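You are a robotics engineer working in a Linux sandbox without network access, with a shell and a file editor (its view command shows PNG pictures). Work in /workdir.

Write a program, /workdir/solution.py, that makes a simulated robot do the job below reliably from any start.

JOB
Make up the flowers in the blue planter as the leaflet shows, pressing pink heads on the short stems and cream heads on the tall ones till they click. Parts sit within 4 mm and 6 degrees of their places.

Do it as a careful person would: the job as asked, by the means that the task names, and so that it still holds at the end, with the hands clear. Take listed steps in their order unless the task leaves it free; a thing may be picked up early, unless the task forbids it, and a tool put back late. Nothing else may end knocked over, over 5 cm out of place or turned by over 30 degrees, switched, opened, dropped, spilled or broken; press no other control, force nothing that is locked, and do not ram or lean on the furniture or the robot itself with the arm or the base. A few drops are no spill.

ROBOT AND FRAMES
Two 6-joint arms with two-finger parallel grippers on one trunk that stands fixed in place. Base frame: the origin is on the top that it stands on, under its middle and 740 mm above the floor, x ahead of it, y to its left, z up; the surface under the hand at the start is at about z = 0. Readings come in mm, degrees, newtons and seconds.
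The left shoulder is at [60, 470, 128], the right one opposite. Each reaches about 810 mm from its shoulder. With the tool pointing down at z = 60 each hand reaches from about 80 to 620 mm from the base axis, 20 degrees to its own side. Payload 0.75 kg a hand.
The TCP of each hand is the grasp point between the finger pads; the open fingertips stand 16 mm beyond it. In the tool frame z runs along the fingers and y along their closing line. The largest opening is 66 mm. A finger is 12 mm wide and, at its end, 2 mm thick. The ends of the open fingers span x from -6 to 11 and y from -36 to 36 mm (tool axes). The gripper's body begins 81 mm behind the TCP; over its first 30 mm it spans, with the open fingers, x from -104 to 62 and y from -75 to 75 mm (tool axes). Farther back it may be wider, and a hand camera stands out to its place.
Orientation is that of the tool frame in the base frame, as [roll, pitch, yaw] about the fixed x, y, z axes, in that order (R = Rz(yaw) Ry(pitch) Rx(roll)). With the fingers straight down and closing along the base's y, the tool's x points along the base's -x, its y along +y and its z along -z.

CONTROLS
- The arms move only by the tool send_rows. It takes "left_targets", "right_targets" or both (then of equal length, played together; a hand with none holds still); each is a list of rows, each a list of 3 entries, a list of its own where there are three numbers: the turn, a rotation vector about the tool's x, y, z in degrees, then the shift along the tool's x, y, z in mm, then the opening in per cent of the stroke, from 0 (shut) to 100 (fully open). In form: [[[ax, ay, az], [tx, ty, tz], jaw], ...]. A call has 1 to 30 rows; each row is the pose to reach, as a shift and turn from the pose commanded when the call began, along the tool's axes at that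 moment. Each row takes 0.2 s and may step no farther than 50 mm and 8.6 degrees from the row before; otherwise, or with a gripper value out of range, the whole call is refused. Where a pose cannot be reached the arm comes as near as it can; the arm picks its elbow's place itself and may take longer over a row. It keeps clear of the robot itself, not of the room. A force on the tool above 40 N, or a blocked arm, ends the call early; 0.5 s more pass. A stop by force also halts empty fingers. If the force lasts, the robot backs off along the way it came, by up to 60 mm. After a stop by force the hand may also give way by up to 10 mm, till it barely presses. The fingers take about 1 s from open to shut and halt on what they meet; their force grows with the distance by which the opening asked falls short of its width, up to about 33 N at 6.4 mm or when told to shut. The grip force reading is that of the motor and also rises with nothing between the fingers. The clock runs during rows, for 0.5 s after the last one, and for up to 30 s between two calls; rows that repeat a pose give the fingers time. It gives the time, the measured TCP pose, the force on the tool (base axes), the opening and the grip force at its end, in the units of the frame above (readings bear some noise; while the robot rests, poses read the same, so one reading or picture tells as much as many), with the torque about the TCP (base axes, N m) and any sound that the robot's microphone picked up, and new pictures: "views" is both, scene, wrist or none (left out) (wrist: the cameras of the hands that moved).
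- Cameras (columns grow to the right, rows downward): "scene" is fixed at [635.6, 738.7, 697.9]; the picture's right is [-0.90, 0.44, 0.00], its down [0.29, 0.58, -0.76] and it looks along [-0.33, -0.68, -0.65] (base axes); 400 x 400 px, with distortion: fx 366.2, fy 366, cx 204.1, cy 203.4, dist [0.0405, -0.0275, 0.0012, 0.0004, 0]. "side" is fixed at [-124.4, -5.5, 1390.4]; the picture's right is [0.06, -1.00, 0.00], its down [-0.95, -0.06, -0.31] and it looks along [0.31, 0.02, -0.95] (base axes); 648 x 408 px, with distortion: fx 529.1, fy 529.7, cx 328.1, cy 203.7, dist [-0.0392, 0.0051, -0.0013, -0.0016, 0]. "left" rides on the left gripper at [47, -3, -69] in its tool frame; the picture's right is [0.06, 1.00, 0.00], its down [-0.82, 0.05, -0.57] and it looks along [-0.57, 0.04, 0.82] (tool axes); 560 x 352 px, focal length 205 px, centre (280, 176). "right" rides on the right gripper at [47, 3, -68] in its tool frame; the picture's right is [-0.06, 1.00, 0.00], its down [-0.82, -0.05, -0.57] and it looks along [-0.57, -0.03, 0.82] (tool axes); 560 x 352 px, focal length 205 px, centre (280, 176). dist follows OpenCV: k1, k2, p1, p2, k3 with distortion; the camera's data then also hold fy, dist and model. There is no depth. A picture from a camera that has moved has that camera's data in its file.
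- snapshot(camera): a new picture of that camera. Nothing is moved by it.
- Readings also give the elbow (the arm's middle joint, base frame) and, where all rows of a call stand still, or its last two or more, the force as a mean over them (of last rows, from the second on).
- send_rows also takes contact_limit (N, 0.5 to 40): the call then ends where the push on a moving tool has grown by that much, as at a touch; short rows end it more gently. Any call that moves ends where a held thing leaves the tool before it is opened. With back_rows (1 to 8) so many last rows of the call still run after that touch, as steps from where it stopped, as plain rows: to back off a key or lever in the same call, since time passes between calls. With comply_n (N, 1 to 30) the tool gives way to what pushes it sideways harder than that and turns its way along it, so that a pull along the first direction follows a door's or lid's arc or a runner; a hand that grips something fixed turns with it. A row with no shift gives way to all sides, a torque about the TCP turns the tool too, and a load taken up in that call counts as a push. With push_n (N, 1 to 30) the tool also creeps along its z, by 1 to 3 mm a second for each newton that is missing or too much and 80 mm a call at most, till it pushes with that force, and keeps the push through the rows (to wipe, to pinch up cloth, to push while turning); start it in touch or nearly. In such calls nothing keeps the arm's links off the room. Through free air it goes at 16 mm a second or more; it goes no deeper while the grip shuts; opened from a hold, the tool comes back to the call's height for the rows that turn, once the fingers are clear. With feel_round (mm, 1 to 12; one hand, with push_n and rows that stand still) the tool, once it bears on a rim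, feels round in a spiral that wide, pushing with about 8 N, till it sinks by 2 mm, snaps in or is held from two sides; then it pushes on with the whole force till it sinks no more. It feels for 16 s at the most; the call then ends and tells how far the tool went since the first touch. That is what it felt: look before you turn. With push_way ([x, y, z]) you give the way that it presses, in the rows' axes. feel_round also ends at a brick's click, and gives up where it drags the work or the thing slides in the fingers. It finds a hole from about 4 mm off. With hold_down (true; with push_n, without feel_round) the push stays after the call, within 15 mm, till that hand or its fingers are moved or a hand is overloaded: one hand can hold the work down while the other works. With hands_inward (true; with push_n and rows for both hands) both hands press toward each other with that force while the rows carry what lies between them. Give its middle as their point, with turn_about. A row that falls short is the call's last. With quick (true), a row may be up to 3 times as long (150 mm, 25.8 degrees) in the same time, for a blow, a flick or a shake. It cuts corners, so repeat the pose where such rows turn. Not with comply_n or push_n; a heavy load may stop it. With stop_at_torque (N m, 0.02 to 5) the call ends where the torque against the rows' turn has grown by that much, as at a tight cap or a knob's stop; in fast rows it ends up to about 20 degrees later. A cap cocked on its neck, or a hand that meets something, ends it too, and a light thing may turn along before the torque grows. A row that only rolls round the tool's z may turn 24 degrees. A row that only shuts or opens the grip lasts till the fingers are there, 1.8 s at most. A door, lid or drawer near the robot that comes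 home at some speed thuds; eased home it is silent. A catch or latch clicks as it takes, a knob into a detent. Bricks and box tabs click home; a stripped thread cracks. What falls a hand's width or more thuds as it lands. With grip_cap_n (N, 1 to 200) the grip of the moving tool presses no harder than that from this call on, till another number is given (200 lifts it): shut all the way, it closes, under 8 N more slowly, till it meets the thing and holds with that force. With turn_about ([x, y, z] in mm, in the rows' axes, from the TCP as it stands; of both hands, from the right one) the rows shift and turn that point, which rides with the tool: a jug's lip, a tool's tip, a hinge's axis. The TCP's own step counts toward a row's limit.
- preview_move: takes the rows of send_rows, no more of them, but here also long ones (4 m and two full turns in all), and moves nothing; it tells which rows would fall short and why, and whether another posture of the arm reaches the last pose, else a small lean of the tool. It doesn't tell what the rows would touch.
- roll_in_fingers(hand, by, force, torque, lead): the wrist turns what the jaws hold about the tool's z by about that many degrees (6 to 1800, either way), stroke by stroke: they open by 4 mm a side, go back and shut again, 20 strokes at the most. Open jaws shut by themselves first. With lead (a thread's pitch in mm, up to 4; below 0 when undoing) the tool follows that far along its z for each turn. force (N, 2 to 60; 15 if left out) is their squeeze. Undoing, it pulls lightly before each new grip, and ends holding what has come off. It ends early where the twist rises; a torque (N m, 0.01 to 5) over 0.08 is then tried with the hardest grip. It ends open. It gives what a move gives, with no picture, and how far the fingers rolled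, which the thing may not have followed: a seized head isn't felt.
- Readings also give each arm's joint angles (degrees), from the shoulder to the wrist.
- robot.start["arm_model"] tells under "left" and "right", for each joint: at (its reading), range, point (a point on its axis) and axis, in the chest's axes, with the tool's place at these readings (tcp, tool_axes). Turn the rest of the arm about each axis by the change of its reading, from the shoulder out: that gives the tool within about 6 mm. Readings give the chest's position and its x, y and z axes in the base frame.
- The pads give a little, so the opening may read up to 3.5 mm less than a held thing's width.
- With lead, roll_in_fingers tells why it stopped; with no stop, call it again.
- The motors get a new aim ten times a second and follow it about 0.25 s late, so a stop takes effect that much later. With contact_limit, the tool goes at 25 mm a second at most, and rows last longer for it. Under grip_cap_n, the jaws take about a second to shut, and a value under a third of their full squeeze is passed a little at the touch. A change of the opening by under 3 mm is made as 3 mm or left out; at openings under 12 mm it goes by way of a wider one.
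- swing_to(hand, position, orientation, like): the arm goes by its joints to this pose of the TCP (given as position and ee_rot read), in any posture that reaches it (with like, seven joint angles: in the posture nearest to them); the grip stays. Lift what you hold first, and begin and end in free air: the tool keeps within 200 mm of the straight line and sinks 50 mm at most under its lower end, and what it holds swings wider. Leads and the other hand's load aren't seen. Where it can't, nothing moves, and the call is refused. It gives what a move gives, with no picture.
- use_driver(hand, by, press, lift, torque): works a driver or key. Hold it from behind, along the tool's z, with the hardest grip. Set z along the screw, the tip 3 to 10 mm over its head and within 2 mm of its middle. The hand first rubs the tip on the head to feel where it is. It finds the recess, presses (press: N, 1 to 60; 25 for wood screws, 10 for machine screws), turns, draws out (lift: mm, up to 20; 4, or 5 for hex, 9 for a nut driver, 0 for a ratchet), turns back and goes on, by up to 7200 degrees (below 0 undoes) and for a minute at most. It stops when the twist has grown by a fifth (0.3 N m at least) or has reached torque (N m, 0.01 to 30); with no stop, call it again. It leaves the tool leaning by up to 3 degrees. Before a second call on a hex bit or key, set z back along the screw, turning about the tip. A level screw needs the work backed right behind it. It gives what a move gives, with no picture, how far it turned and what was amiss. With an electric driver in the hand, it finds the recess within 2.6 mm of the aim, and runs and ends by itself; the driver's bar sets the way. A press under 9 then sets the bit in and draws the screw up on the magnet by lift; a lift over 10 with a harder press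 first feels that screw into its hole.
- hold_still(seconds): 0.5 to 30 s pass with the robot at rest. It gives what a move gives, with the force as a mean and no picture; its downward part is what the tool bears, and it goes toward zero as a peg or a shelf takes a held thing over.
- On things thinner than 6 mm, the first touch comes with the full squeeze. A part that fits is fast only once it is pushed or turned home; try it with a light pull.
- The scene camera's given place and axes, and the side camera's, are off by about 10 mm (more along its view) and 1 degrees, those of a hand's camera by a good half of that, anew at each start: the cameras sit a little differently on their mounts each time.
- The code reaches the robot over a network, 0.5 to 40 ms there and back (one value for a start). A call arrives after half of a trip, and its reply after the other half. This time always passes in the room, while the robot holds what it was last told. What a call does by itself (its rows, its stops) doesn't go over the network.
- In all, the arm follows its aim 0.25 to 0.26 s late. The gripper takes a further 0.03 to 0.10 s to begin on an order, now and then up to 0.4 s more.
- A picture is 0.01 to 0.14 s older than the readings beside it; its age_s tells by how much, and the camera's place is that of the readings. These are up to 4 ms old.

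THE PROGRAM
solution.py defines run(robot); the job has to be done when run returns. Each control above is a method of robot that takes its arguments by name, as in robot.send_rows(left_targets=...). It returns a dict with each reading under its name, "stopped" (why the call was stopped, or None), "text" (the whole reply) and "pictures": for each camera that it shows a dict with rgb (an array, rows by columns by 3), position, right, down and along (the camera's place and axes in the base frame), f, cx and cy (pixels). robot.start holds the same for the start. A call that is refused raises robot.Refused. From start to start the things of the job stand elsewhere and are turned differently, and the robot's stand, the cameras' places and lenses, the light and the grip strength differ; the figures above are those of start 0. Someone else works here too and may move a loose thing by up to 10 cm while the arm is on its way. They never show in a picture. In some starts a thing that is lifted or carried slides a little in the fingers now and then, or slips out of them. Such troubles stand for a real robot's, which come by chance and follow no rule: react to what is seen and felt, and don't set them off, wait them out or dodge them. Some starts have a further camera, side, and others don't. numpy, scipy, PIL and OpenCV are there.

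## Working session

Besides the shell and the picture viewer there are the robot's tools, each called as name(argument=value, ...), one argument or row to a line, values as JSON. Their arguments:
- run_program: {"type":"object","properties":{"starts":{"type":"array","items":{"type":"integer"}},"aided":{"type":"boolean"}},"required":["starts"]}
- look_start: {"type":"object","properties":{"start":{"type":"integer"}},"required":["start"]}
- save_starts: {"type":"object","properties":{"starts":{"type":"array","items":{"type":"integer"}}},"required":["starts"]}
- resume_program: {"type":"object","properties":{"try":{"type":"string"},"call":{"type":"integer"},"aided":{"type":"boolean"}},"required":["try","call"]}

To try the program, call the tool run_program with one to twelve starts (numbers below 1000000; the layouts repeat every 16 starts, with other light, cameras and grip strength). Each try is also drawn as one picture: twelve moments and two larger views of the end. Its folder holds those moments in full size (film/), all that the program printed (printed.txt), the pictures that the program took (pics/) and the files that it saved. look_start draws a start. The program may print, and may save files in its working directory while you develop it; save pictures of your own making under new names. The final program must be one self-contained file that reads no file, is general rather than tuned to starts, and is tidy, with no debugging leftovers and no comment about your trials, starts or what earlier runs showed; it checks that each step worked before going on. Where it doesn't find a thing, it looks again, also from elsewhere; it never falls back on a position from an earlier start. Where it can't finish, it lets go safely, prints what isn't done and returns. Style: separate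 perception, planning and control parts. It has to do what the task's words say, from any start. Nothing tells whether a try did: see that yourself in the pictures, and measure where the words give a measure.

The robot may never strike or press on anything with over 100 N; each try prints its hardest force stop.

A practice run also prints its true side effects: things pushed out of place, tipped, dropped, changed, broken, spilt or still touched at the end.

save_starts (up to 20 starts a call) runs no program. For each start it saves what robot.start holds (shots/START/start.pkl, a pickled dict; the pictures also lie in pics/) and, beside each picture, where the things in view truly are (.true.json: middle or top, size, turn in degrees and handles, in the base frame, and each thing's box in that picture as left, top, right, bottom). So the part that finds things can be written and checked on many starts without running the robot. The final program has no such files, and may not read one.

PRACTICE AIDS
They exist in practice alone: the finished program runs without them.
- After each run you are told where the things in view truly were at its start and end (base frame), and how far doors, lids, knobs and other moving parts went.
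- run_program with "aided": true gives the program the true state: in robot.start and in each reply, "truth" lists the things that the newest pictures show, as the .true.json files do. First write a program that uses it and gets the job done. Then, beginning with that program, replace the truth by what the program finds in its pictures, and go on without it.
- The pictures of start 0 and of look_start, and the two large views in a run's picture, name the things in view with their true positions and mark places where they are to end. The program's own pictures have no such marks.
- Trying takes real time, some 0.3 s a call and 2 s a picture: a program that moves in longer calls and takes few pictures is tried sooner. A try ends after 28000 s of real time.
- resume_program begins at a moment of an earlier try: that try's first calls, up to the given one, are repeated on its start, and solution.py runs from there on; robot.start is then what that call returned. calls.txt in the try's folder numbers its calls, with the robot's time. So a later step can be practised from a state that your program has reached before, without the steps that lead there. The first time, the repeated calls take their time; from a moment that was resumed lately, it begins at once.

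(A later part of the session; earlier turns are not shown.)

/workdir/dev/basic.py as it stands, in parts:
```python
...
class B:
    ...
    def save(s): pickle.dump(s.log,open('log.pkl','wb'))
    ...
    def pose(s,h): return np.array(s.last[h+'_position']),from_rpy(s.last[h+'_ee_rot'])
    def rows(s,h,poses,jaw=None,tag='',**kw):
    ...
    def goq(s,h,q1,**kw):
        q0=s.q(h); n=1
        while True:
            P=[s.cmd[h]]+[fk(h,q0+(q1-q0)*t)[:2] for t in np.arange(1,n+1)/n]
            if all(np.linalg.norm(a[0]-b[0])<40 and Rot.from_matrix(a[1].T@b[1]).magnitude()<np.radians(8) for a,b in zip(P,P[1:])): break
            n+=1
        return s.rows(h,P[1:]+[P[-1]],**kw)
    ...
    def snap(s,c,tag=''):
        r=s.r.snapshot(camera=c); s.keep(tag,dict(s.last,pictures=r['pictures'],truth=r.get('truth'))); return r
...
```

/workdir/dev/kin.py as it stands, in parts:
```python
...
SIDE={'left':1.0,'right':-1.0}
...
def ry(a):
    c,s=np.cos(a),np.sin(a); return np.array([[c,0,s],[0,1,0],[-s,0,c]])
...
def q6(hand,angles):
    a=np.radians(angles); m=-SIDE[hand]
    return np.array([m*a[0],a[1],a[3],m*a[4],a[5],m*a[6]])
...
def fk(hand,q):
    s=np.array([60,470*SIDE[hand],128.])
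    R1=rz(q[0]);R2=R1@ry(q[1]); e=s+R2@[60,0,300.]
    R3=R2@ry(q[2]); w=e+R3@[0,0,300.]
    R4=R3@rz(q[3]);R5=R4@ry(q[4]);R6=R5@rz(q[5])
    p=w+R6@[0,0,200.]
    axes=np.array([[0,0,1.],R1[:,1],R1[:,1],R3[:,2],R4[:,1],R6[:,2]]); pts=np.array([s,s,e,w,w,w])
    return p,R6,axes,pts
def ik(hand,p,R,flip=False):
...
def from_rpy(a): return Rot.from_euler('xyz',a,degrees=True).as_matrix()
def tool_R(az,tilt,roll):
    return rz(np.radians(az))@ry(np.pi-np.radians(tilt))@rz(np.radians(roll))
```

```bash
cd /workdir/dev; cat > fit0.py <<'E'
import pickle,sys,numpy as np
from kin import *
from scipy.optimize import least_squares
np.set_printoptions(linewidth=200,suppress=True,precision=2)
def grav(h,q):
    p,R,ax,pt=fk(h,q)
    ms=[(1.2,(pt[1]+pt[2])/2,1),(1.2,(pt[2]+pt[3])/2,2),(0.4,pt[3],2),(0.7,pt[3]+R@[-8,0,80],5)]
    t=np.zeros(6)
    for m,c,k in ms:
        for j in range(k+1): t[j]+=ax[j]@np.cross(c-pt[j],[0,0,-9.81*m])/1000
    return t
def load(run):
    V,X=pickle.load(open(f'../runs/{run}/ba.pkl','rb'))
    prev={}
    for v in V:
        v['tau']=grav(v['h'],v['q']); v['dq']=v['q']-prev.get(v['h'],v['q']); prev[v['h']]=v['q']
    return [v for v in V if v['n']>=30]
def fit(V,terms,verbose=True):
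    def feats(v):
        F=[np.ones(6)]
        if 'flex' in terms:F.append(v['tau'])
        if 'play' in terms:F.append(np.tanh(v['tau']/0.03))
        if 'dir' in terms:F.append(np.tanh(v['dq']/0.01))
        if 'gain' in terms:F.append(v['q'])
        if 'sin' in terms:F+= [np.sin(v['q']),np.cos(v['q'])]
        return np.array(F)
    nf=len(feats(V[0])); per=6*nf+6+6
    def model(x,v):
        y=x[7+per*(v['h']=='right'):][:per]
        dq=np.radians((y[:6*nf].reshape(nf,6)*feats(v)).sum(0))
        p0,R0,_,_=fk(v['h'],v['q']);p,R,_,_=fk(v['h'],v['q']+dq)
        Rr=from_rpy(v['l'][v['h']+'_ee_rot']);pr=np.array(v['l'][v['h']+'_position'])
        c=np.array([47,-3*SIDE[v['h']],-68.5])+y[-12:-9]; Rc=Rot.from_rotvec(y[-9:-6],degrees=True).as_matrix()@Rr.T@v['R']
        p=pr+p-p0;R=R@R0.T@Rr
        c=p+R@c;Rc=R@Rc; s=np.array([60,470*SIDE[v['h']],0]);B=Rot.from_rotvec(y[-3:],degrees=True).as_matrix()
        c=s+B@(c-s)+y[-6:-3];Rc=B@Rc
        G=Rot.from_rotvec(x[3:6],degrees=True).as_matrix()
        return c,Rc,G@v['ct']*(1+x[6]/100)+x[:3],G@v['Rt'],R
    def res(x):
        o=[]
        for v in V:
            c,Rc,ct,Rt,R=model(x,v)
            o.append(np.r_[ct-c,Rot.from_matrix(Rt@Rc.T).as_rotvec(degrees=True)*5])
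        pw=np.r_[np.zeros(7),np.tile(np.r_[np.full(6*nf,.3),[.2]*3,[1]*3,[.5 if 'base' in terms else 100]*3,[2 if 'base' in terms else 100]*3],2)]
        return np.r_[np.ravel(o),x*pw]
    s=least_squares(res,np.zeros(7+2*per),loss='soft_l1',max_nfev=12)
    r=s.fun[:6*len(V)].reshape(-1,6)
    print(terms,'mad',1.48*np.median(np.abs(r),0)/[1,1,1,5,5,5])
    if verbose:
        print('gauge',s.x[:7])
        for k in range(2): print(s.x[7+per*k:][:per].reshape(-1,6))
    return s,r
if __name__=='__main__':
  for run in ['004_start0','004_start16']:
    V=load(run)
    for t in [[],['flex'],['flex','play'],['flex','play','dir'],['flex','play','dir','gain'],['flex','play','dir','base']]:
        fit(V,t,t==['flex','play','dir'])
E
time python3 fit0.py
```

```text
[] mad [1.32 1.9  1.37 0.14 0.18 0.09]
['flex'] mad [1.74 2.47 1.19 0.12 0.17 0.16]
['flex', 'play'] mad [1.46 2.33 1.19 0.12 0.13 0.13]
['flex', 'play', 'dir'] mad [2.36 3.22 1.59 0.15 0.19 0.16]
gauge [ 0.07  0.05  0.06  0.72  0.15  0.15 -0.  ]
[[-0.33 -0.04 -0.04 -0.59 -0.49 -0.88]
 [-0.   -0.01 -0.12  0.01 -0.05  0.01]
 [-0.   -0.04 -0.04  0.05 -0.27  0.16]
 [ 0.04  0.08  0.05 -0.05 -0.03 -0.01]
 [ 0.    0.27 -0.01  0.5   0.37 -1.1 ]
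 [ 0.    0.    0.   -0.    0.   -0.  ]]
[[-0.42  0.24  0.07 -1.53  0.35  0.95]
 [-0.    0.    0.12  0.    0.04 -0.  ]
 [ 0.    0.08  0.07  0.08  0.19 -0.05]
 [-0.15 -0.    0.01 -0.04 -0.03 -0.02]
 [ 0.17 -0.56  0.13 -0.6  -0.06  1.41]
 [-0.    0.   -0.   -0.   -0.   -0.16]]
['flex', 'play', 'dir', 'gain'] mad [2.33 3.2  1.62 0.15 0.17 0.2 ]
['flex', 'play', 'dir', 'base'] mad [2.53 3.25 1.69 0.16 0.16 0.17]
[] mad [1.33 2.03 1.53 0.12 0.17 0.14]
['flex'] mad [1.61 2.56 1.78 0.16 0.2  0.12]
['flex', 'play'] mad [1.69 2.72 1.73 0.14 0.21 0.15]
['flex', 'play', 'dir'] mad [1.37 1.68 1.4  0.13 0.17 0.14]
gauge [-0.03 -0.51  0.16  0.32  0.01 -0.24  0.3 ]
[[-0.29 -0.06 -0.05 -0.11 -0.98 -0.48]
 [-0.    0.01 -0.1   0.03  0.09  0.01]
 [ 0.   -0.03 -0.05  0.06 -0.14  0.17]
 [ 0.08  0.03  0.07  0.02  0.01  0.01]
 [ 2.08  1.17  0.33  0.    0.58 -1.48]
 [-0.    0.   -0.   -0.    0.   -0.  ]]
[[-0.29 -0.29 -0.11 -2.06  0.48  1.73]
 [-0.    0.03  0.17  0.06  0.19 -0.01]
 [-0.   -0.29 -0.11 -0.15  0.15 -0.3 ]
 [-0.02 -0.04 -0.03 -0.08 -0.07 -0.01]
 [-3.09  0.26 -1.02  0.33  0.34  1.3 ]
 [ 0.   -0.   -0.    0.   -0.    0.24]]
['flex', 'play', 'dir', 'gain'] mad [1.37 2.25 1.49 0.13 0.19 0.13]
['flex', 'play', 'dir', 'base'] mad [0.6  0.63 0.89 0.09 0.13 0.05]
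real	2m59.476s
user	3m11.014s
sys	0m0.272s
```

```bash
cd /workdir/dev; cat > fit1.py <<'E'
from fit0 import *
def skew(v): return np.array([[0,-v[2],v[1]],[v[2],0,-v[0]],[-v[1],v[0],0]])
D=np.pi/180
def fit(V,terms,verbose=False):
    A=[];b=[]
    for v in V:
        h=v['h'];p,R,ax,pt=fk(h,v['q']);c=v['c']
        def rot(a,o): return np.r_[np.cross(a,c-o),a*300]*D
        def tr(a): return np.r_[a,0,0,0]
        Jq=np.array([rot(ax[j],pt[j]) for j in range(6)]).T
        blocks=[('off',Jq,1.5),('camt',np.array([tr(R[:,k]) for k in range(3)]).T,5),('camr',np.array([rot(R[:,k],c) for k in range(3)]).T,1)]
        if 'flex' in terms:blocks.append(('flex',Jq*v['tau'],1))
        if 'play' in terms:blocks.append(('play',Jq*np.tanh(v['tau']/0.03),1))
        if 'dir' in terms:blocks.append(('dir',Jq*np.tanh(v['dq']/0.01),1))
        if 'gain' in terms:blocks.append(('gain',Jq*v['q'],1))
        if 'sin' in terms:blocks+=[('sin',Jq*np.sin(v['q']),1),('cos',Jq*np.cos(v['q']),1)]
        if 'sin2' in terms:blocks+=[('sin2',Jq*np.sin(2*v['q']),1),('cos2',Jq*np.cos(2*v['q']),1)]
        if 'base' in terms:blocks+=[('baset',np.array([tr(a) for a in np.eye(3)]).T,3),('baser',np.array([rot(a,pt[0]) for a in np.eye(3)]).T,1)]
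        if 'len' in terms:blocks+=[('len',np.array([tr((pt[2]-pt[1])/306),tr(ax[3]),tr(ax[1])]).T,2)]
        M=np.hstack([x[1] for x in blocks]);sig=np.concatenate([[x[2]]*x[1].shape[1] for x in blocks])
        G=np.array([tr(a) for a in np.eye(3)]+[rot(a,np.zeros(3)) for a in np.eye(3)]+[tr(c/100)]).T
        A.append(np.hstack([G,M*(h=='left'),M*(h=='right')])); b.append(np.r_[v['ct']-c,300*Rot.from_matrix(v['Rt']@v['R'].T).as_rotvec()])
    A=np.array(A);b=np.array(b);sig=np.r_[[100]*7,sig,sig]
    n=np.array([v['n'] for v in V]);w0=np.sqrt(np.minimum(n,100)/100);w=w0
    for it in range(10):
        Aw=(A*w[:,None,None]).reshape(-1,A.shape[2]);x=np.linalg.solve(Aw.T@Aw+np.diag(1/sig**2),Aw.T@(b*w[:,None]).ravel())
        r=b-A@x;w=w0/np.sqrt(1+(np.linalg.norm(r,axis=1)/2)**2)
    print(terms,'mad',1.48*np.median(np.abs(r),0)/[1,1,1,300*D,300*D,300*D])
    if verbose:
        print('gauge',x[:7]);k=7;per=M.shape[1]
        for name,B,_ in blocks:
            print(name.ljust(6),x[k:k+B.shape[1]],x[k+per:k+per+B.shape[1]]);k+=B.shape[1]
    return r
if __name__=='__main__':
  for run in ['004_start0','004_start16']:
    V=load(run)
    for t in [[],['flex'],['flex','play'],['flex','play','dir'],['flex','play','dir','gain'],['flex','play','dir','sin'],['flex','play','dir','sin','sin2'],['flex','play','dir','base'],['flex','play','dir','len']]:
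        fit(V,t,t==['flex','play','dir'])
E
time python3 fit1.py
```

```text
[] mad [0.75 0.63 0.86 0.1  0.11 0.08]
['flex'] mad [0.74 0.67 0.72 0.09 0.1  0.09]
['flex', 'play'] mad [0.73 0.67 0.71 0.09 0.11 0.08]
['flex', 'play', 'dir'] mad [0.74 0.67 0.66 0.1  0.11 0.06]
gauge [-1.89 -2.08 -2.14 -0.76  0.04 -0.2   0.37]
off    [-0.34  0.   -0.41 -0.5  -1.25 -1.32] [ 0.18  0.18 -0.8  -2.09  1.58  2.05]
camt   [ 0.45  2.48 -4.15] [-1.41 -4.48  7.08]
camr   [ 0.46  0.43 -0.71] [-0.84 -0.19  1.02]
flex   [ 0.   -0.01 -0.01  0.19  0.26  0.01] [ 0.    0.01  0.15  0.07 -0.15  0.01]
play   [ 0.    0.   -0.18  0.03  0.18  0.11] [ 0.   -0.01 -0.36 -0.03  0.02 -0.04]
dir    [-0.02  0.01 -0.02  0.   -0.01 -0.02] [-0.01 -0.01  0.02 -0.01  0.   -0.02]
['flex', 'play', 'dir', 'gain'] mad [0.64 0.56 0.62 0.1  0.1  0.06]
['flex', 'play', 'dir', 'sin'] mad [0.66 0.61 0.57 0.09 0.11 0.07]
['flex', 'play', 'dir', 'sin', 'sin2'] mad [0.64 0.57 0.54 0.08 0.1  0.06]
['flex', 'play', 'dir', 'base'] mad [0.65 0.57 0.61 0.08 0.09 0.05]
['flex', 'play', 'dir', 'len'] mad [0.63 0.53 0.59 0.1  0.1  0.07]
[] mad [0.61 0.68 1.02 0.11 0.14 0.09]
['flex'] mad [0.59 0.6  1.04 0.1  0.13 0.09]
['flex', 'play'] mad [0.59 0.6  0.99 0.1  0.14 0.1 ]
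['flex', 'play', 'dir'] mad [0.66 0.69 1.01 0.1  0.14 0.08]
gauge [ 3.67  1.93 -6.01  0.04 -0.21  0.12 -0.47]
off    [-0.34 -0.3  -0.21 -0.39 -1.13 -1.45] [ 0.11  0.05 -0.38 -2.21  1.58  2.15]
camt   [ 5.42  2.11 -2.77] [-4.66  0.27 -5.51]
camr   [ 0.07  0.58 -0.73] [0.3  0.26 0.95]
flex   [ 0.   -0.01 -0.04  0.09  0.18  0.01] [ 0.    0.01  0.01 -0.06  0.12 -0.02]
play   [ 0.    0.04 -0.09  0.02 -0.01  0.05] [ 0.    0.02 -0.17 -0.05 -0.01  0.  ]
dir    [ 0.01  0.02 -0.01  0.02 -0.02  0.  ] [ 0.01  0.    0.02 -0.02 -0.01 -0.01]
['flex', 'play', 'dir', 'gain'] mad [0.65 0.67 0.92 0.1  0.13 0.1 ]
['flex', 'play', 'dir', 'sin'] mad [0.65 0.63 0.95 0.09 0.13 0.08]
['flex', 'play', 'dir', 'sin', 'sin2'] mad [0.65 0.6  0.95 0.09 0.13 0.08]
['flex', 'play', 'dir', 'base'] mad [0.68 0.58 0.9  0.08 0.13 0.06]
['flex', 'play', 'dir', 'len'] mad [0.62 0.65 0.98 0.1  0.13 0.07]
real	0m2.454s
user	0m3.252s
sys	0m0.271s
```

```bash
cd /workdir/dev; python3 - <<'E'
from fit0 import *
for run in ['004_start0','004_start16']:
  L=pickle.load(open(f'../runs/{run}/log.pkl','rb'))
  for h in SIDE:
    E=[];Dq=[];T=[];prev=None
    for l in L[1:]:
        q=q6(h,l[h+'_joint angles']); qc=ik(h,*l['cmd'][h])
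        if l['tag']=='cal' and h in l.get('pictures',{}) and qc is not None:
            E.append(np.degrees(q-qc));Dq.append(np.degrees(q-prev));T.append(grav(h,q))
        prev=q
    E,Dq,T=map(np.array,(E,Dq,T))
    print(run,h)
    for j in range(6):
        m=np.abs(Dq[:,j])>3
        A=np.c_[np.ones(len(E)),np.sign(Dq[:,j]),T[:,j],np.abs(T[:,j])*np.sign(Dq[:,j])][m]
        x=np.linalg.lstsq(A,E[m,j],rcond=None)[0]
        print(j,x,'res',round((E[m,j]-A@x).std(),2),' up',np.percentile(E[m&(Dq[:,j]>0),j],[10,50,90]),'dn',np.percentile(E[m&(Dq[:,j]<0),j],[10,50,90]),'tau',np.percentile(T[:,j],[10,90]))
E
cat > ../solution.py <<'E'
import sys; sys.path.insert(0,'/workdir/dev')
from basic import *
np.set_printoptions(linewidth=200,suppress=True,precision=2)
def run(robot):
    b=B(robot); rng=np.random.default_rng(1)
    out=open('out.txt','w')
    h='left'
    for p,R in [([230,60,200],tool_R(-65,20,0)),([200,150,200],tool_R(-65,60,30))]:
        q0=ik(h,np.array(p,float),R); b.goq(h,q0)
        def go(qs,tag):
            b.rows(h,[fk(h,q)[:2] for q in qs]); pp,RR=b.pose(h)
            print(tag,'cmd',np.degrees(qs[-1]-q0),'q',np.degrees(b.q(h)-q0),'qik',np.degrees(ik(h,pp,RR)-q0),'p',pp-p,b.last[h+'_force'],file=out)
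        go([q0],'arr'); go([q0]*10,'wait')
        for a in list(np.arange(.2,1.7,.2))+list(np.arange(1.4,-1.7,-.2)): go([q0+np.radians(a)],'ramp')
        for amp in [2,1.5,1.2]:
          for s in (1,-1):
            go([q0+s*np.radians(2)]*2,'pre')
            go([q0+np.radians(amp*(1-k/12)*(-1)**k) for k in range(13)],f'dither{amp}')
        for s in (1,-1):
            go([q0+s*np.radians(2)]*2,'pre')
            go([q0+np.radians(1.4*(1-(k//2)/10)*(-1)**(k//2)) for k in range(22)],f'slowdither')
    b.save()
E
```

```text
004_start0 left
0 [0.09 0.11 0.   0.  ] res 0.3  up [-0.15  0.24  0.58] dn [-0.21  0.04  0.18] tau [0. 0.]
1 [-0.7  -0.62  0.09 -0.05] res 0.19  up [-1.22 -1.05 -0.79] dn [-0.02  0.48  0.92] tau [ 2.77 10.01]
2 [ 0.56 -2.17 -0.06  0.34] res 0.24  up [-0.34 -0.09  0.01] dn [0.47 0.65 1.09] tau [4.84 5.26]
3 [-0.2  -0.11 -2.5   0.26] res 0.51  up [-0.79 -0.06  0.48] dn [-1.06 -0.06  0.2 ] tau [-0.1  0.2]
4 [ 0.07 -0.49 -0.23  1.08] res 0.3  up [-0.68 -0.33  0.03] dn [-0.08  0.21  0.66] tau [0.02 0.31]
5 [ 0.16 -0.25  8.15 -4.17] res 0.57  up [-0.75 -0.19  0.64] dn [-0.14  0.2   1.39] tau [-0.03  0.02]
004_start0 right
0 [0.13 0.07 0.   0.  ] res 0.5  up [-0.33  0.23  0.52] dn [0.05 0.25 0.45] tau [0. 0.]
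1 [-0.28 -0.45  0.13 -0.09] res 0.22  up [-0.76 -0.49 -0.08] dn [0.54 1.13 1.78] tau [2.82 8.78]
2 [-1.32  0.89  0.28 -0.25] res 0.35  up [-0.58 -0.26  0.09] dn [0.02 0.36 0.94] tau [4.78 5.34]
3 [-0.44 -0.13 -2.03 -1.07] res 0.37  up [-1.02 -0.55  0.11] dn [-0.66 -0.34 -0.02] tau [-0.18  0.11]
4 [ 0.13 -0.24 -0.69 -0.19] res 0.3  up [-0.61 -0.22  0.12] dn [-0.12  0.18  0.76] tau [0.03 0.37]
5 [  0.09  -0.18  -1.42 -11.1 ] res 0.47  up [-0.58 -0.25  0.23] dn [0.07 0.35 0.89] tau [-0.03  0.03]
004_start16 left
0 [0.22 0.01 0.   0.  ] res 0.32  up [-0.17  0.22  0.81] dn [-0.02  0.19  0.47] tau [0. 0.]
1 [-0.91 -0.56  0.12 -0.07] res 0.26  up [-1.44 -0.99 -0.8 ] dn [-0.16  0.2   0.98] tau [2.24 9.95]
2 [ 1.98 -3.21 -0.31  0.56] res 0.3  up [-0.19  0.03  0.29] dn [0.48 0.78 1.38] tau [4.84 5.27]
3 [-0.34 -0.16 -2.35  0.15] res 0.51  up [-0.95 -0.2   0.2 ] dn [-1.06 -0.3   0.19] tau [-0.11  0.18]
4 [-0.05 -0.31 -0.44  0.41] res 0.22  up [-0.64 -0.3  -0.18] dn [-0.23  0.05  0.38] tau [0.02 0.31]
5 [ 0.37 -0.12  9.67 -9.34] res 0.45  up [-0.27  0.15  0.6 ] dn [0.05 0.39 1.35] tau [-0.03  0.02]
004_start16 right
0 [0.18 0.03 0.   0.  ] res 0.55  up [-0.07  0.23  0.56] dn [-0.14  0.33  0.53] tau [0. 0.]
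1 [-0.62 -0.81  0.16 -0.02] res 0.21  up [-0.77 -0.5   0.19] dn [0.39 0.98 1.52] tau [2.82 8.98]
2 [-3.58  1.97  0.7  -0.45] res 0.32  up [-0.59 -0.29 -0.15] dn [-0.5   0.46  0.72] tau [4.79 5.34]
3 [-0.58 -0.21 -2.81 -1.32] res 0.37  up [-1.12 -0.67 -0.32] dn [-0.71 -0.51  0.1 ] tau [-0.22  0.09]
4 [ 0.23 -0.17 -0.54  0.13] res 0.3  up [-0.32 -0.01  0.28] dn [-0.09  0.21  0.45] tau [0.04 0.37]
5 [  0.15  -0.07  -0.03 -11.81] res 0.46  up [-0.44 -0.03  0.26] dn [-0.04  0.36  0.68] tau [-0.03  0.03]
```

run_program(
  starts=[0],
)

```text
start 0: the program crashed; ended at 24 s after 28 calls; force stops 0; side effects: none; picture: runs/005_start0/film.png
truly, at the start (base frame, mm): blue stoneware planter middle [212.0, 35.0, 22.0], turned -92.0 degrees; drilled oak block middle [437.0, 46.0, 25.0], turned -91.0 degrees; leaf sprig middle [250.0, -300.0, 26.0], turned 5.0 degrees; leaf sprig middle [344.0, -43.0, 26.0], turned 87.0 degrees; leaf sprig middle [541.0, -31.0, 26.0], turned -13.0 degrees; leaf sprig middle [550.0, -167.0, 26.0], turned -177.0 degrees; short flower stem middle [393.0, -172.0, 73.0], turned -86.0 degrees; short flower stem middle [398.0, -237.0, 73.0], turned -86.0 degrees; short flower stem middle [403.0, -303.0, 73.0], turned -86.0 degrees; tall flower stem middle [448.0, -137.0, 97.0], turned -86.0 degrees; tall flower stem middle [453.0, -203.0, 97.0], turned -86.0 degrees; tall flower stem middle [458.0, -268.0, 97.0], turned -86.0 degrees; tall flower stem middle [463.0, -333.0, 97.0], turned -86.0 degrees; pink flower head middle [171.0, 300.0, 20.0], turned 136.0 degrees; pink flower head middle [366.0, 465.0, 30.0], turned 89.0 degrees; pink flower head middle [433.0, 474.0, 30.0], turned 81.0 degrees
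truly, at the end (base frame, mm): blue stoneware planter middle [212.0, 35.0, 22.0], turned -92.0 degrees; drilled oak block middle [437.0, 46.0, 25.0], turned -91.0 degrees; leaf sprig middle [250.0, -300.0, 26.0], turned 5.0 degrees; leaf sprig middle [344.0, -43.0, 26.0], turned 87.0 degrees; leaf sprig middle [541.0, -31.0, 26.0], turned -13.0 degrees; leaf sprig middle [550.0, -167.0, 26.0], turned -177.0 degrees; short flower stem middle [393.0, -172.0, 73.0], turned -86.0 degrees; short flower stem middle [398.0, -237.0, 73.0], turned -86.0 degrees; short flower stem middle [403.0, -303.0, 73.0], turned -86.0 degrees; tall flower stem middle [448.0, -137.0, 97.0], turned -86.0 degrees; tall flower stem middle [453.0, -203.0, 97.0], turned -86.0 degrees; tall flower stem middle [458.0, -268.0, 97.0], turned -86.0 degrees; tall flower stem middle [463.0, -333.0, 97.0], turned -86.0 degrees; pink flower head middle [171.0, 300.0, 20.0], turned 136.0 degrees; pink flower head middle [366.0, 465.0, 30.0], turned 89.0 degrees; pink flower head middle [433.0, 474.0, 30.0], turned 81.0 degrees
Traceback (most recent call last):
  File "solution.py", line 17, in run
    go([q0+s*np.radians(2)]*2,'pre')
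    ~~^^^^^^^^^^^^^^^^^^^^^^^^^^^^^^
  File "solution.py", line 11, in go
    b.rows(h,[fk(h,q)[:2] for q in qs]); pp,RR=b.pose(h)
    ~~~~~~^^^^^^^^^^^^^^^^^^^^^^^^^^^^^
  File "/workdir/dev/basic.py", line 20, in rows
    r=s.r.send_rows(**{h+'_targets':rows},**k); s.last=r; s.cmd[h]=ch[-1]; s.keep(tag,r)
Refused: row 1 steps farther than a row can; nothing moved
```

```bash
cd /workdir; grep -v pre runs/005_start0/out.txt | sed 's/ q \[[^]]*\]//; s/cmd \[ *\([^ ]*\)[^]]*\]/\1/' | head -48
```

```text
arr 0. qik [ 0.03  0.89 -0.01  0.34  0.24 -0.33] p [ 1.3  0.2 -7.1] [2.0, -5.6, 0.1]
wait 0. qik [ 0.03  0.77  0.12  0.31  0.12 -0.22] p [ 1.1  0.4 -6.9] [1.8, -3.7, 0.6]
ramp 0.2 qik [ 0.    0.81  0.12  0.53  0.21 -0.35] p [ 1.5  0.8 -7.2] [1.0, -3.1, 0.4]
ramp 0.4 qik [ 0.11  0.77  0.3   0.58  0.47 -0.27] p [ 1.8  2.7 -8.3] [0.0, -1.7, -0.3]
ramp 0.6 qik [0.58 0.76 0.38 0.61 0.58 0.83] p [ 4.9  4.8 -8.9] [0.7, -1.9, 0.2]
ramp 0.8 qik [0.55 0.73 0.99 1.01 0.51 0.71] p [  5.    7.3 -12.4] [0.3, -1.4, -0.7]
ramp 1. qik [0.73 0.74 1.01 1.11 1.17 0.95] p [  5.7  10.1 -13.3] [-1.4, 2.5, -0.7]
ramp 1.2 qik [1.08 0.75 1.45 1.22 1.02 1.23] p [  7.9  12.5 -15.9] [1.2, -2.4, 1.1]
ramp 1.4 qik [1.1  0.74 1.53 1.61 1.26 1.19] p [  8.8  14.1 -16.5] [0.6, -1.1, 0.5]
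ramp 1.6 qik [1.35 0.77 1.87 1.64 1.29 1.42] p [ 10.   16.3 -18.8] [0.7, -0.8, 2.3]
ramp 1.4 qik [1.36 0.75 1.91 1.64 1.06 1.42] p [ 10.3  15.8 -18.7] [-0.4, -2.3, 1.4]
ramp 1.2 qik [1.16 0.75 1.93 1.7  1.05 1.2 ] p [  9.1  15.3 -18.8] [-0.2, 2.1, -1.4]
ramp 1. qik [1.02 0.7  1.79 1.31 0.94 1.22] p [  7.3  13.5 -17.5] [-0.5, 0.9, -0.8]
ramp 0.8 qik [0.74 0.77 1.66 1.14 0.81 0.84] p [  5.3  11.5 -17.1] [1.7, 0.7, -2.0]
ramp 0.6 qik [0.53 0.74 1.45 0.99 0.75 0.7 ] p [  3.8   9.7 -15.5] [-0.2, 1.6, -2.3]
ramp 0.4 qik [0.25 0.71 1.13 0.99 0.6  0.43] p [  2.5   7.2 -13.2] [-0.2, 0.9, -2.0]
ramp 0.2 qik [0.21 0.7  0.9  0.65 0.43 0.36] p [  1.8   5.3 -11.5] [-0.3, 0.0, -2.5]
ramp 0. qik [-0.04  0.67  0.59  0.35  0.26  0.16] p [-0.2  2.5 -9.2] [0.0, 0.7, -1.8]
ramp -0.2 qik [-0.15  0.63  0.17 -0.07  0.2   0.07] p [-1.5  0.  -6.2] [-0.2, -0.4, -2.1]
ramp -0.4 qik [-0.38  0.55  0.11 -0.04 -0.06 -0.26] p [-2.7 -1.6 -4.9] [0.5, -0.9, -1.8]
ramp -0.6 qik [-0.71  0.32 -0.12 -0.05 -0.31 -0.65] p [-4.6 -3.9 -1.4] [0.6, -1.2, -1.0]
ramp -0.8 qik [-0.92  0.24 -0.58 -0.23 -0.38 -0.85] p [-5.9 -6.5  2.3] [-0.1, -0.1, -2.2]
ramp -1. qik [-0.97 -0.29 -0.66 -0.63 -1.01 -0.78] p [-6.9 -8.6  7.7] [1.4, -3.4, 0.0]
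ramp -1.2 qik [-1.2  -0.39 -0.77 -0.8  -1.21 -0.99] p [ -8.7 -10.3   9.5] [1.0, -1.7, -0.3]
ramp -1.4 qik [-1.37 -0.52 -0.81 -1.01 -1.25 -1.13] p [-10.5 -11.1  10.9] [0.5, -1.0, -1.2]
ramp -1.6 qik [-1.73 -0.57 -1.35 -1.17 -1.2  -1.56] p [-13.  -13.9  14.7] [0.7, -1.6, -1.4]
```

```bash
cd /workdir/dev; python3 - <<'E'
from fit0 import *
for run in ['004_start0','004_start16']:
  L=pickle.load(open(f'../runs/{run}/log.pkl','rb'))
  for h in SIDE:
    A=[];Bq=[];C=[];Ar=[];Br=[];Cr=[];W=[]
    for l in L[1:]:
        if l['tag']=='cal' and h in l.get('pictures',{}):
            c=l['pictures'][h];Rc=np.array([c['right'],c['down'],c['along']]).T
            p,R,_,_=fk(h,q6(h,l[h+'_joint angles']));pe=np.array(l[h+'_position']);Re=from_rpy(l[h+'_ee_rot'])
            A.append(R.T@(c['position']-p));Bq.append(Re.T@(c['position']-pe));C.append(p-pe)
            Ar.append(R.T@Rc);Br.append(Re.T@Rc);Cr.append(R.T@Re)
    def sd(M): r=Rot.from_matrix(M);return (r*r.mean().inv()).as_rotvec(degrees=True).std(0)
    print(h,'cam-fk',np.mean(A,0),np.std(A,0),'cam-ee',np.mean(Bq,0),np.std(Bq,0),'fk-ee',np.mean(C,0),np.std(C,0))
    print('   rot',sd(Ar),sd(Br),sd(Cr), Rot.from_matrix(Br).mean().as_matrix().ravel().round(4).tolist())
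  print([l['right_position'] for l in L[3:9]],[l['right_joint angles'] for l in L[3:5]])
E
```

```text
left cam-fk [ 47.15  -2.65 -68.52] [0.68 0.69 0.43] cam-ee [ 47.05  -2.66 -68.17] [0.48 0.45 0.24] fk-ee [ 0.26 -0.39 -0.21] [0.26 0.24 0.34]
   rot [0.05 0.04 0.05] [0.03 0.03 0.03] [0.05 0.05 0.05] [0.0597, -0.8166, -0.5741, 0.9982, 0.0488, 0.0343, 0.0, -0.5751, 0.8181]
right cam-fk [ 47.54   2.84 -69.65] [0.64 0.69 0.37] cam-ee [ 47.46   2.76 -69.37] [0.44 0.49 0.24] fk-ee [ 0.28  0.38 -0.09] [0.28 0.24 0.34]
   rot [0.05 0.04 0.04] [0.03 0.04 0.03] [0.05 0.05 0.05] [-0.06, -0.8167, -0.5739, 0.9982, -0.049, -0.0345, 0.0001, -0.575, 0.8182]
[[302.6, -471.6, 344.8], [302.1, -471.4, 345.5], [301.7, -471.5, 346.1], [301.4, -471.5, 346.4], [301.1, -471.6, 346.9], [300.9, -471.7, 347.2]] [[-0.7, -17.4, 0.0, 85.4, 0.4, 112.9, -0.5], [-0.7, -17.5, 0.0, 85.3, 0.5, 112.9, -0.5]]
left cam-fk [ 46.91  -2.77 -68.24] [0.37 0.43 0.32] cam-ee [ 46.82  -2.76 -67.87] [0.31 0.33 0.19] fk-ee [ 0.28 -0.41 -0.21] [0.26 0.25 0.29]
   rot [0.09 0.08 0.05] [0.08 0.07 0.04] [0.05 0.04 0.04] [0.0584, -0.8169, -0.5738, 0.9983, 0.0479, 0.0335, 0.0001, -0.5748, 0.8183]
right cam-fk [ 47.97   3.08 -69.21] [0.71 0.78 0.37] cam-ee [ 47.9    3.05 -68.88] [0.7  0.64 0.23] fk-ee [ 0.27  0.45 -0.14] [0.3  0.22 0.32]
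   rot [0.06 0.07 0.04] [0.05 0.05 0.03] [0.05 0.04 0.05] [-0.0618, -0.8167, -0.5737, 0.9981, -0.0508, -0.0352, -0.0004, -0.5748, 0.8183]
[[304.0, -471.6, 347.7], [303.8, -471.6, 347.7], [303.5, -471.6, 347.6], [303.0, -471.8, 347.6], [302.6, -471.8, 347.7], [302.3, -471.8, 347.7]] [[-0.5, -17.1, 0.0, 84.6, 0.2, 113.1, -0.7], [-0.5, -17.2, 0.0, 84.6, 0.2, 113.1, -0.7]]
```

```bash
cd /workdir/dev; python3 - <<'E'
from fit0 import *
for run in ['004_start0','004_start16']:
  L=pickle.load(open(f'../runs/{run}/log.pkl','rb'))
  for h in SIDE:
    A=[];b=[];A2=[];b2=[]
    for l in L[1:]:
        if l['tag']=='cal' and h in l.get('pictures',{}):
            c=l['pictures'][h];pe=np.array(l[h+'_position']);Re=from_rpy(l[h+'_ee_rot'])
            A.append(np.c_[Re,np.eye(3)]);b.append(c['position']-pe)
            p,R,ax,pt=fk(h,q6(h,l[h+'_joint angles']))
            A2.append(np.c_[np.eye(3),(pt[2]-pt[1])/306,ax[3],ax[5]]);b2.append(pe-p)
    for A,b in((A,b),(A2,b2)):
        A=np.vstack(A);b=np.ravel(b);x=np.linalg.lstsq(A,b,rcond=None)[0];print(h,x,(b-A@x).std())
E
cat > ../solution.py <<'E'
import sys; sys.path.insert(0,'/workdir/dev')
from basic import *
np.set_printoptions(linewidth=200,suppress=True,precision=2)
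def run(robot):
    b=B(robot); rng=np.random.default_rng(1)
    out=open('out.txt','w')
    h='left'
    for p,R in [([230,60,200],tool_R(-65,20,0)),([200,150,200],tool_R(-65,60,30))]:
        q0=ik(h,np.array(p,float),R); b.goq(h,q0)
        def go(qs,tag):
            b.rows(h,[fk(h,q)[:2] for q in qs]); pp,RR=b.pose(h)
            if tag:print(tag,'qik',np.degrees(ik(h,pp,RR)-q0),'p',pp-p,b.last[h+'_force'],file=out)
        go([q0],'arr'); go([q0]*10,'wait')
        w=np.array([.3,1,.7,0,-1,0])
        for amp in [1.5,1.0]:
          for s in (1,-1):
            go([q0+s*np.radians(1)*w,q0+s*np.radians(2)*w,q0+s*np.radians(1)*w,q0,q0],'pre')
            go([q0+w*np.radians(amp*(1-k/12)*(-1)**k) for k in range(13)],f'dither{amp}')
        for s in (1,-1):
            go([q0+s*np.radians(1)*w,q0+s*np.radians(2)*w,q0+s*np.radians(1)*w,q0,q0],'pre')
            go([q0+w*np.radians(1.2*(1-(k//2)/10)*(-1)**(k//2)) for k in range(22)],f'slowdither')
        for t in range(3):
            tgt=np.array(p)+rng.normal(0,3,3); s=''
            for k in range(8):
                pp,RR=b.pose(h); c,Rc=b.cmd[h]
                b.rows(h,[(c+(tgt-pp),R@RR.T@Rc)]*2); pp,RR=b.pose(h); s+=str(np.round(pp-tgt,1))
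            print('iter',s,file=out)
        b.goq(h,q0)
        for ax in range(3):
            s=''
            for k in range(12):
                c,Rc=b.cmd[h]; b.rows(h,[(c+np.eye(3)[ax]*1.0,Rc)]*2); pp,RR=b.pose(h); s+=str(np.round(pp-p,1))
            print('ramp',ax,s,file=out)
            b.goq(h,q0)
    b.save()
E
```

```text
left [ 46.99  -2.8  -68.38  -0.08   0.54  -0.44] 0.14479528419129598
left [ 0.12 -0.09  0.01 -0.09 -0.51 -0.32] 0.2590237693417519
right [ 47.03   2.86 -68.45  -0.08  -0.96   0.73] 0.16489471238410333
right [ 0.05  0.04 -0.13 -0.11 -0.38 -0.46] 0.2655634391403653
left [ 47.08  -2.83 -68.61   0.54  -0.11  -0.69] 0.16180051245411736
left [ 0.05 -0.02 -0.06 -0.14 -0.4  -0.46] 0.24169021565200674
right [ 47.67   2.86 -68.32  -0.94   0.31   0.57] 0.13754771064054952
right [ 0.02 -0.07  0.09 -0.17 -0.36 -0.32] 0.2698238774719549
```

run_program(
  starts=[0],
  aided=true,
)

```text
start 0: the program ran to its end; ended at 196 s after 158 calls; force stops 0; side effects: none; picture: runs/006_start0/film.png
truly, at the start (base frame, mm): blue stoneware planter middle [212.0, 35.0, 22.0], turned -92.0 degrees; drilled oak block middle [437.0, 46.0, 25.0], turned -91.0 degrees; leaf sprig middle [250.0, -300.0, 26.0], turned 5.0 degrees; leaf sprig middle [344.0, -43.0, 26.0], turned 87.0 degrees; leaf sprig middle [541.0, -31.0, 26.0], turned -13.0 degrees; leaf sprig middle [550.0, -167.0, 26.0], turned -177.0 degrees; short flower stem middle [393.0, -172.0, 73.0], turned -86.0 degrees; short flower stem middle [398.0, -237.0, 73.0], turned -86.0 degrees; short flower stem middle [403.0, -303.0, 73.0], turned -86.0 degrees; tall flower stem middle [448.0, -137.0, 97.0], turned -86.0 degrees; tall flower stem middle [453.0,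 -203.0, 97.0], turned -86.0 degrees; tall flower stem middle [458.0, -268.0, 97.0], turned -86.0 degrees; tall flower stem middle [463.0, -333.0, 97.0], turned -86.0 degrees; pink flower head middle [171.0, 300.0, 20.0], turned 136.0 degrees; pink flower head middle [366.0, 465.0, 30.0], turned 89.0 degrees; pink flower head middle [433.0, 474.0, 30.0], turned 81.0 degrees
truly, at the end (base frame, mm): blue stoneware planter middle [212.0, 35.0, 22.0], turned -92.0 degrees; drilled oak block middle [437.0, 46.0, 25.0], turned -91.0 degrees; leaf sprig middle [250.0, -300.0, 26.0], turned 5.0 degrees; leaf sprig middle [344.0, -43.0, 26.0], turned 87.0 degrees; leaf sprig middle [541.0, -31.0, 26.0], turned -13.0 degrees; leaf sprig middle [550.0, -167.0, 26.0], turned -177.0 degrees; short flower stem middle [393.0, -172.0, 73.0], turned -86.0 degrees; short flower stem middle [398.0, -237.0, 73.0], turned -86.0 degrees; short flower stem middle [403.0, -303.0, 73.0], turned -86.0 degrees; tall flower stem middle [448.0, -137.0, 97.0], turned -86.0 degrees; tall flower stem middle [453.0, -203.0, 97.0], turned -86.0 degrees; tall flower stem middle [458.0, -268.0, 97.0], turned -86.0 degrees; tall flower stem middle [463.0, -333.0, 97.0], turned -86.0 degrees; pink flower head middle [171.0, 300.0, 20.0], turned 136.0 degrees; pink flower head middle [366.0, 465.0, 30.0], turned 89.0 degrees; pink flower head middle [433.0, 474.0, 30.0], turned 81.0 degrees
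```

```bash
cd /workdir; cat runs/006_start0/out.txt | tr -s ' '
```

```text
arr qik [ 0.08 0.77 0.13 0.25 0.12 -0.34] p [ 1.3 0.5 -6.9] [2.8, -5.0, 0.3]
wait qik [ 0.07 0.64 0.29 0.26 -0.02 -0.36] p [ 1.1 0.8 -6.8] [2.6, -4.1, 0.8]
pre qik [-0. 0.64 0.54 0.28 -0.17 -0.15] p [ 0.5 1.1 -8.2] [-0.2, 0.6, -2.3]
dither1.5 qik [-0.13 0.28 0.3 0.35 0.04 -0.3 ] p [-0.3 0.9 -4.1] [-0.1, 0.4, -2.7]
pre qik [-0.38 -0.78 -0.23 0.47 0.43 -0.45] p [-1.9 0.9 7. ] [0.0, -0.6, 2.3]
dither1.5 qik [-0.22 -0.26 0.55 0.42 -0.17 -0.4 ] p [-1.1 1.6 -1.3] [-1.4, -0.4, 0.7]
pre qik [ 0.21 0.49 0.46 0.13 -0.05 0.03] p [ 1.5 1.8 -6.7] [0.1, 0.4, -3.0]
dither1.0 qik [-0.3 0.33 0.32 0.54 0.28 -0.63] p [-1.2 1.4 -4.9] [0.5, -1.0, -0.2]
pre qik [-0.19 -0.89 0.15 0.26 -0.05 -0.1 ] p [-1.2 1.2 6. ] [-1.8, 0.6, 0.8]
dither1.0 qik [-0.02 -0.5 0.28 0.23 0.23 -0.12] p [-0.4 2.5 1.8] [-0.9, 2.7, -2.7]
pre qik [-0.03 0.57 0.38 0.29 0.17 -0.17] p [ 0.1 1.5 -7. ] [0.4, 1.1, -3.1]
slowdither qik [-0.14 -0.29 0.12 0.39 0.2 -0.3 ] p [-0.4 1.4 1.3] [0.1, 1.0, -0.7]
pre qik [-0.03 -0.89 0.02 0.09 0.08 0.14] p [-0.5 1.4 6.7] [-0.4, -0.5, 2.4]
slowdither qik [-0.24 -0.26 0.24 0.21 -0.06 -0.32] p [-1.5 0.5 0.6] [-0.4, -0.8, -1.0]
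iter [ 0.3 -1. -0.4][ 0.9 -0.6 -0.7][-0.3 0.9 -1.5][ 0.1 1.2 -1.3][ 0.4 0.1 -0.5][ 0.4 0. -0.3][-0.3 -1.3 0.2][ 1.3 -0.3 -0.1]
iter [ 0. -0.5 -1.5][-0.1 -0.4 -1.4][-1.4 0.6 -1.2][-1. 1. -0.8][-0.7 0.1 0.9][ 0.4 -1.9 2.1][ 0.4 -1.1 1.4][1.2 0.9 0.3]
iter [-1.1 2. 0.5][-0.5 1.5 1.6][-0.1 0.5 4.3][ 0.5 -0.1 3.9][-0.2 -0.4 2.3][ 0.3 -0.3 0.3][ 0.6 0.7 -0.6][-0.6 0.3 -0.9]
ramp 0 [-1.5 1. 0.4][0. 1.6 0.5][0.7 1.7 0.6][2.3 2.1 0.8][3. 1.9 1.4][3.3 2.5 1.7][4.3 2.1 2.1][5.8 2.4 2.7][6.3 2.6 2.9][8. 3.2 3.1][8.1 3. 3.3][10.3 2.8 5.3]
ramp 1 [-0.3 1.4 0.6][-0.5 2.1 -0.9][-1.1 3.2 -2.8][-0.7 3.7 -3.6][-0.9 4.6 -5. ][-1.2 5.5 -6. ][-1.3 6.1 -5.6][-1.3 7.3 -5.8][-1.6 7.6 -5.1][-1.1 9.3 -6. ][-1.1 10.1 -5.8][-1.2 11. -5.9]
ramp 2 [-2.2 3.5 4.7][-2. 3.4 5.9][-2. 3.1 6.9][-2.3 3.3 6.9][-2.1 3.1 8.1][-2.1 3. 8.3][-2. 3.2 8.7][-2.1 3.5 9.8][-2. 3.2 10.4][-2.1 2.9 11.3][-2. 3.4 11.9][-2.1 3.8 12.2]
arr qik [-0.21 0.11 0.52 5.28 -0.5 -5.15] p [ 0. 0.7 -2.6] [1.6, -3.5, -0.4]
wait qik [-0.24 0.06 0.57 5.52 -0.49 -5.41] p [-0.2 0.9 -2.7] [1.4, -2.4, 0.1]
pre qik [-0.63 -0.27 1.2 6.96 -0.06 -7.2 ] p [-2.5 3.6 -6.5] [1.8, -0.6, -2.4]
dither1.5 qik [-0.16 -0.63 0.67 1.79 0.02 -1.58] p [-1.4 2.9 -1.2] [0.6, -0.7, -1.9]
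pre qik [-0.72 -1.49 0.36 7.94 0.22 -7.99] p [-1.8 2.5 6.9] [-0.4, 0.3, 1.8]
dither1.5 qik [-0.23 -0.81 0.67 2.76 0.1 -2.47] p [-1.4 3.2 -0.2] [0.8, -0.3, -0.4]
pre qik [ 0. -0.22 1.09 2.12 -0.22 -2.08] p [-0.9 3.9 -6.3] [1.9, -0.7, -2.8]
dither1.0 qik [-0.56 -0.53 0.69 4.74 0.26 -4.51] p [-2.2 2.7 -2.2] [0.4, -0.8, -1.4]
pre qik [-0.58 -1.5 0.09 4.91 0.57 -4.77] p [-1.7 2.4 7.5] [-0.7, 0.6, 2.3]
dither1.0 qik [-0.57 -1. 0.58 6.54 0.46 -6.54] p [-1.4 3.4 1.3] [0.3, 0.7, -1.0]
pre qik [-0.6 -0.26 1.08 5.56 0.14 -5.44] p [-2.6 3.5 -6.4] [1.0, -0.8, -2.1]
slowdither qik [-0.59 -0.85 0.69 4.47 0.19 -4.58] p [-2.7 2.8 -0.1] [-0.3, 0.4, -0.1]
pre qik [-0.57 -1.6 0.13 3.9 0.37 -3.91] p [-2.3 2.2 8.2] [0.2, 1.0, 1.6]
slowdither qik [-0.48 -1.02 0.66 3.56 0.04 -3.6 ] p [-2.6 2.8 1.4] [0.7, -0.4, 0.8]
iter [-0.7 1.5 -0.9][ 0.9 -0.9 1.8][ 1.1 -0.9 1.9][ 0.6 -1. 1.5][-0.9 0.1 -2.3][ 0.4 1.2 -2.8][ 0. 0.6 -2. ][-0.8 -0.5 -0.5]
iter [ 1.4 -1.3 4. ][0.2 0.3 0.6][-0.2 0.4 0.2][-0.9 0.9 -1.2][-1.4 0.7 -1.4][0.5 0.8 0.2][-1.2 -0. 0.3][-0.3 -0.3 0.9]
iter [ 0.2 -0. -0.5][ 0.3 -0.2 -0.2][ 0.5 -0. -0.1][1.6 0.2 0.5][-0.4 -0.6 0.8][-1.6 -1.2 0.4][ 0.3 -0.2 -0. ][ 0.8 0.1 -0.1]
ramp 0 [-0.2 0.4 -0.2][ 0.5 1. -0.8][ 1.3 1.3 -0.4][ 1.6 1.5 -0.4][ 2.9 2.1 -0.5][ 3. 2.1 -0.4][4.2 2.5 0.2][5.3 2.5 0.7][6.1 3.1 0.7][7.1 3. 1.3][7.8 2.8 1.7][8.6 3.1 2. ]
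ramp 1 [0. 1. 0.1][-0.3 1.8 -0.3][-0.7 2.7 0. ][-1.1 3.7 -0.5][-2.1 4.8 0. ][-2.4 5.3 -0.6][-1.6 6.6 -0.3][-1.6 6.9 -0.4][-1.6 8.8 0.4][-1.9 9.3 0.5][-2.2 9.9 0.7][-1.9 11.5 0.7]
ramp 2 [-1.9 4.5 3.1][-1.8 4.3 3.4][-1.9 4.4 3.3][-2.6 4.6 2.5][-2.6 3.9 3.8][-2. 3.6 5. ][-2.1 3.7 4.9][-2.1 3.7 5.3][-3. 3.5 5.5][-2.5 4. 5.3][-2.7 4. 5.6][-2.7 3.5 6.8]
```

```bash
cd /workdir; cat > solution.py <<'E'
import sys; sys.path.insert(0,'/workdir/dev')
from basic import *
def cam_pose(c,target,roll_up):
    """tool pose whose camera at c looks (10 deg off tool z) at target"""
    d=np.array(target,float)-c; d/=np.linalg.norm(d)
    x=np.array(roll_up,float); x-=d*(x@d); x/=np.linalg.norm(x)
    R=np.array([x,np.cross(d,x),d]).T@ry(np.radians(14))
    return c-R@[47,0,-68],R
def run(robot):
    b=B(robot)
    park={h:ik(h,np.array([300,470*SIDE[h],350.]),tool_R(0,0,0)) for h in SIDE}
    for h in SIDE: b.goq(h,park[h])
    # finger masks at several openings
    for j in (100,65,35,10,0):
        b.rows('left',[b.cmd['left']]*7,jaw=j,views='wrist',tag=f'jaw{j}')
    # the left hand turns in front of the right camera
    R=tool_R(-80,0,0); p=np.array([200,110,200.])
    b.goq('left',ik('left',p,R),jaw=100)
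    for c,tg in [([170,-150,270],[200,110,270]),([150,-110,150],[200,110,250])]:
        pp,RR=cam_pose(np.array(c,float),tg,[0,0,-1]); q=ik('right',pp,RR); print(pp,q)
        if q is None: continue
        b.goq('right',ik('right',np.array([200,-250,300.]),tool_R(65,40,0)))
        b.goq('right',q)
        for jaw in (100,10):
            for roll in (range(-160,161,32) if jaw==100 else range(160,-161,-32)):
                b.goq('left',ik('left',p,tool_R(-80,0,roll)),jaw=jaw)
                b.rows('left',[b.cmd['left']]*5)
                b.snap('right',tag=f'grip{jaw}')
    b.goq('right',ik('right',np.array([200,-250,300.]),tool_R(65,40,0)))
    b.save()
E
cd dev; python3 - <<'E'
import sys; sys.path.insert(0,'..')
from solution import *
for c,tg in [([170,-150,270],[200,110,270]),([150,-110,150],[200,110,250])]:
    pp,RR=cam_pose(np.array(c,float),tg,[0,0,-1]); q=ik('right',pp,RR); print(pp,None if q is None else np.degrees(q))
print(ik('right',np.array([200,-250,300.]),tool_R(65,40,0)))
E
```

```text
[178.86622501 -73.15938322 299.15321023] [ 64.66251178 -23.27451518 128.69243597  92.02793821  18.19040055
 -96.83068254]
[163.05387392 -52.56295477 207.99639826] None
[ 0.87931852 -0.74317793  2.09996297  0.18217152  1.10951539 -0.27902021]
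```

```bash
cd /workdir; python3 - <<'E'
s=open('solution.py').read()
s=s.replace("[([170,-150,270],[200,110,270]),([150,-110,150],[200,110,250])]","[([200,-120,370],[200,110,250]),([190,-110,235],[200,110,255])]")
s=s.replace("        b.goq('right',ik('right',np.array([200,-250,300.]),tool_R(65,40,0)))\n        b.goq('right',q)","        b.goq('right',q)")
open('solution.py','w').write(s)
E
cd dev; python3 - <<'E'
import sys; sys.path.insert(0,'..')
from solution import *
for c,tg in [([200,-120,370],[200,110,250]),([190,-110,235],[200,110,255])]:
    pp,RR=cam_pose(np.array(c,float),tg,[0,0,-1]); q=ik('right',pp,RR); print(pp,None if q is None else np.degrees(q))
E
```

```text
[200.         -37.93698936 360.06711097] [ 63.62957508  -7.34465914  85.90118196  22.99803351  58.29520216
 -30.77756269]
[193.37818102 -35.68001755 271.02954484] [  62.29299561  -11.6287033   127.79047428  121.51384899   29.45869873
 -129.25715539]
```

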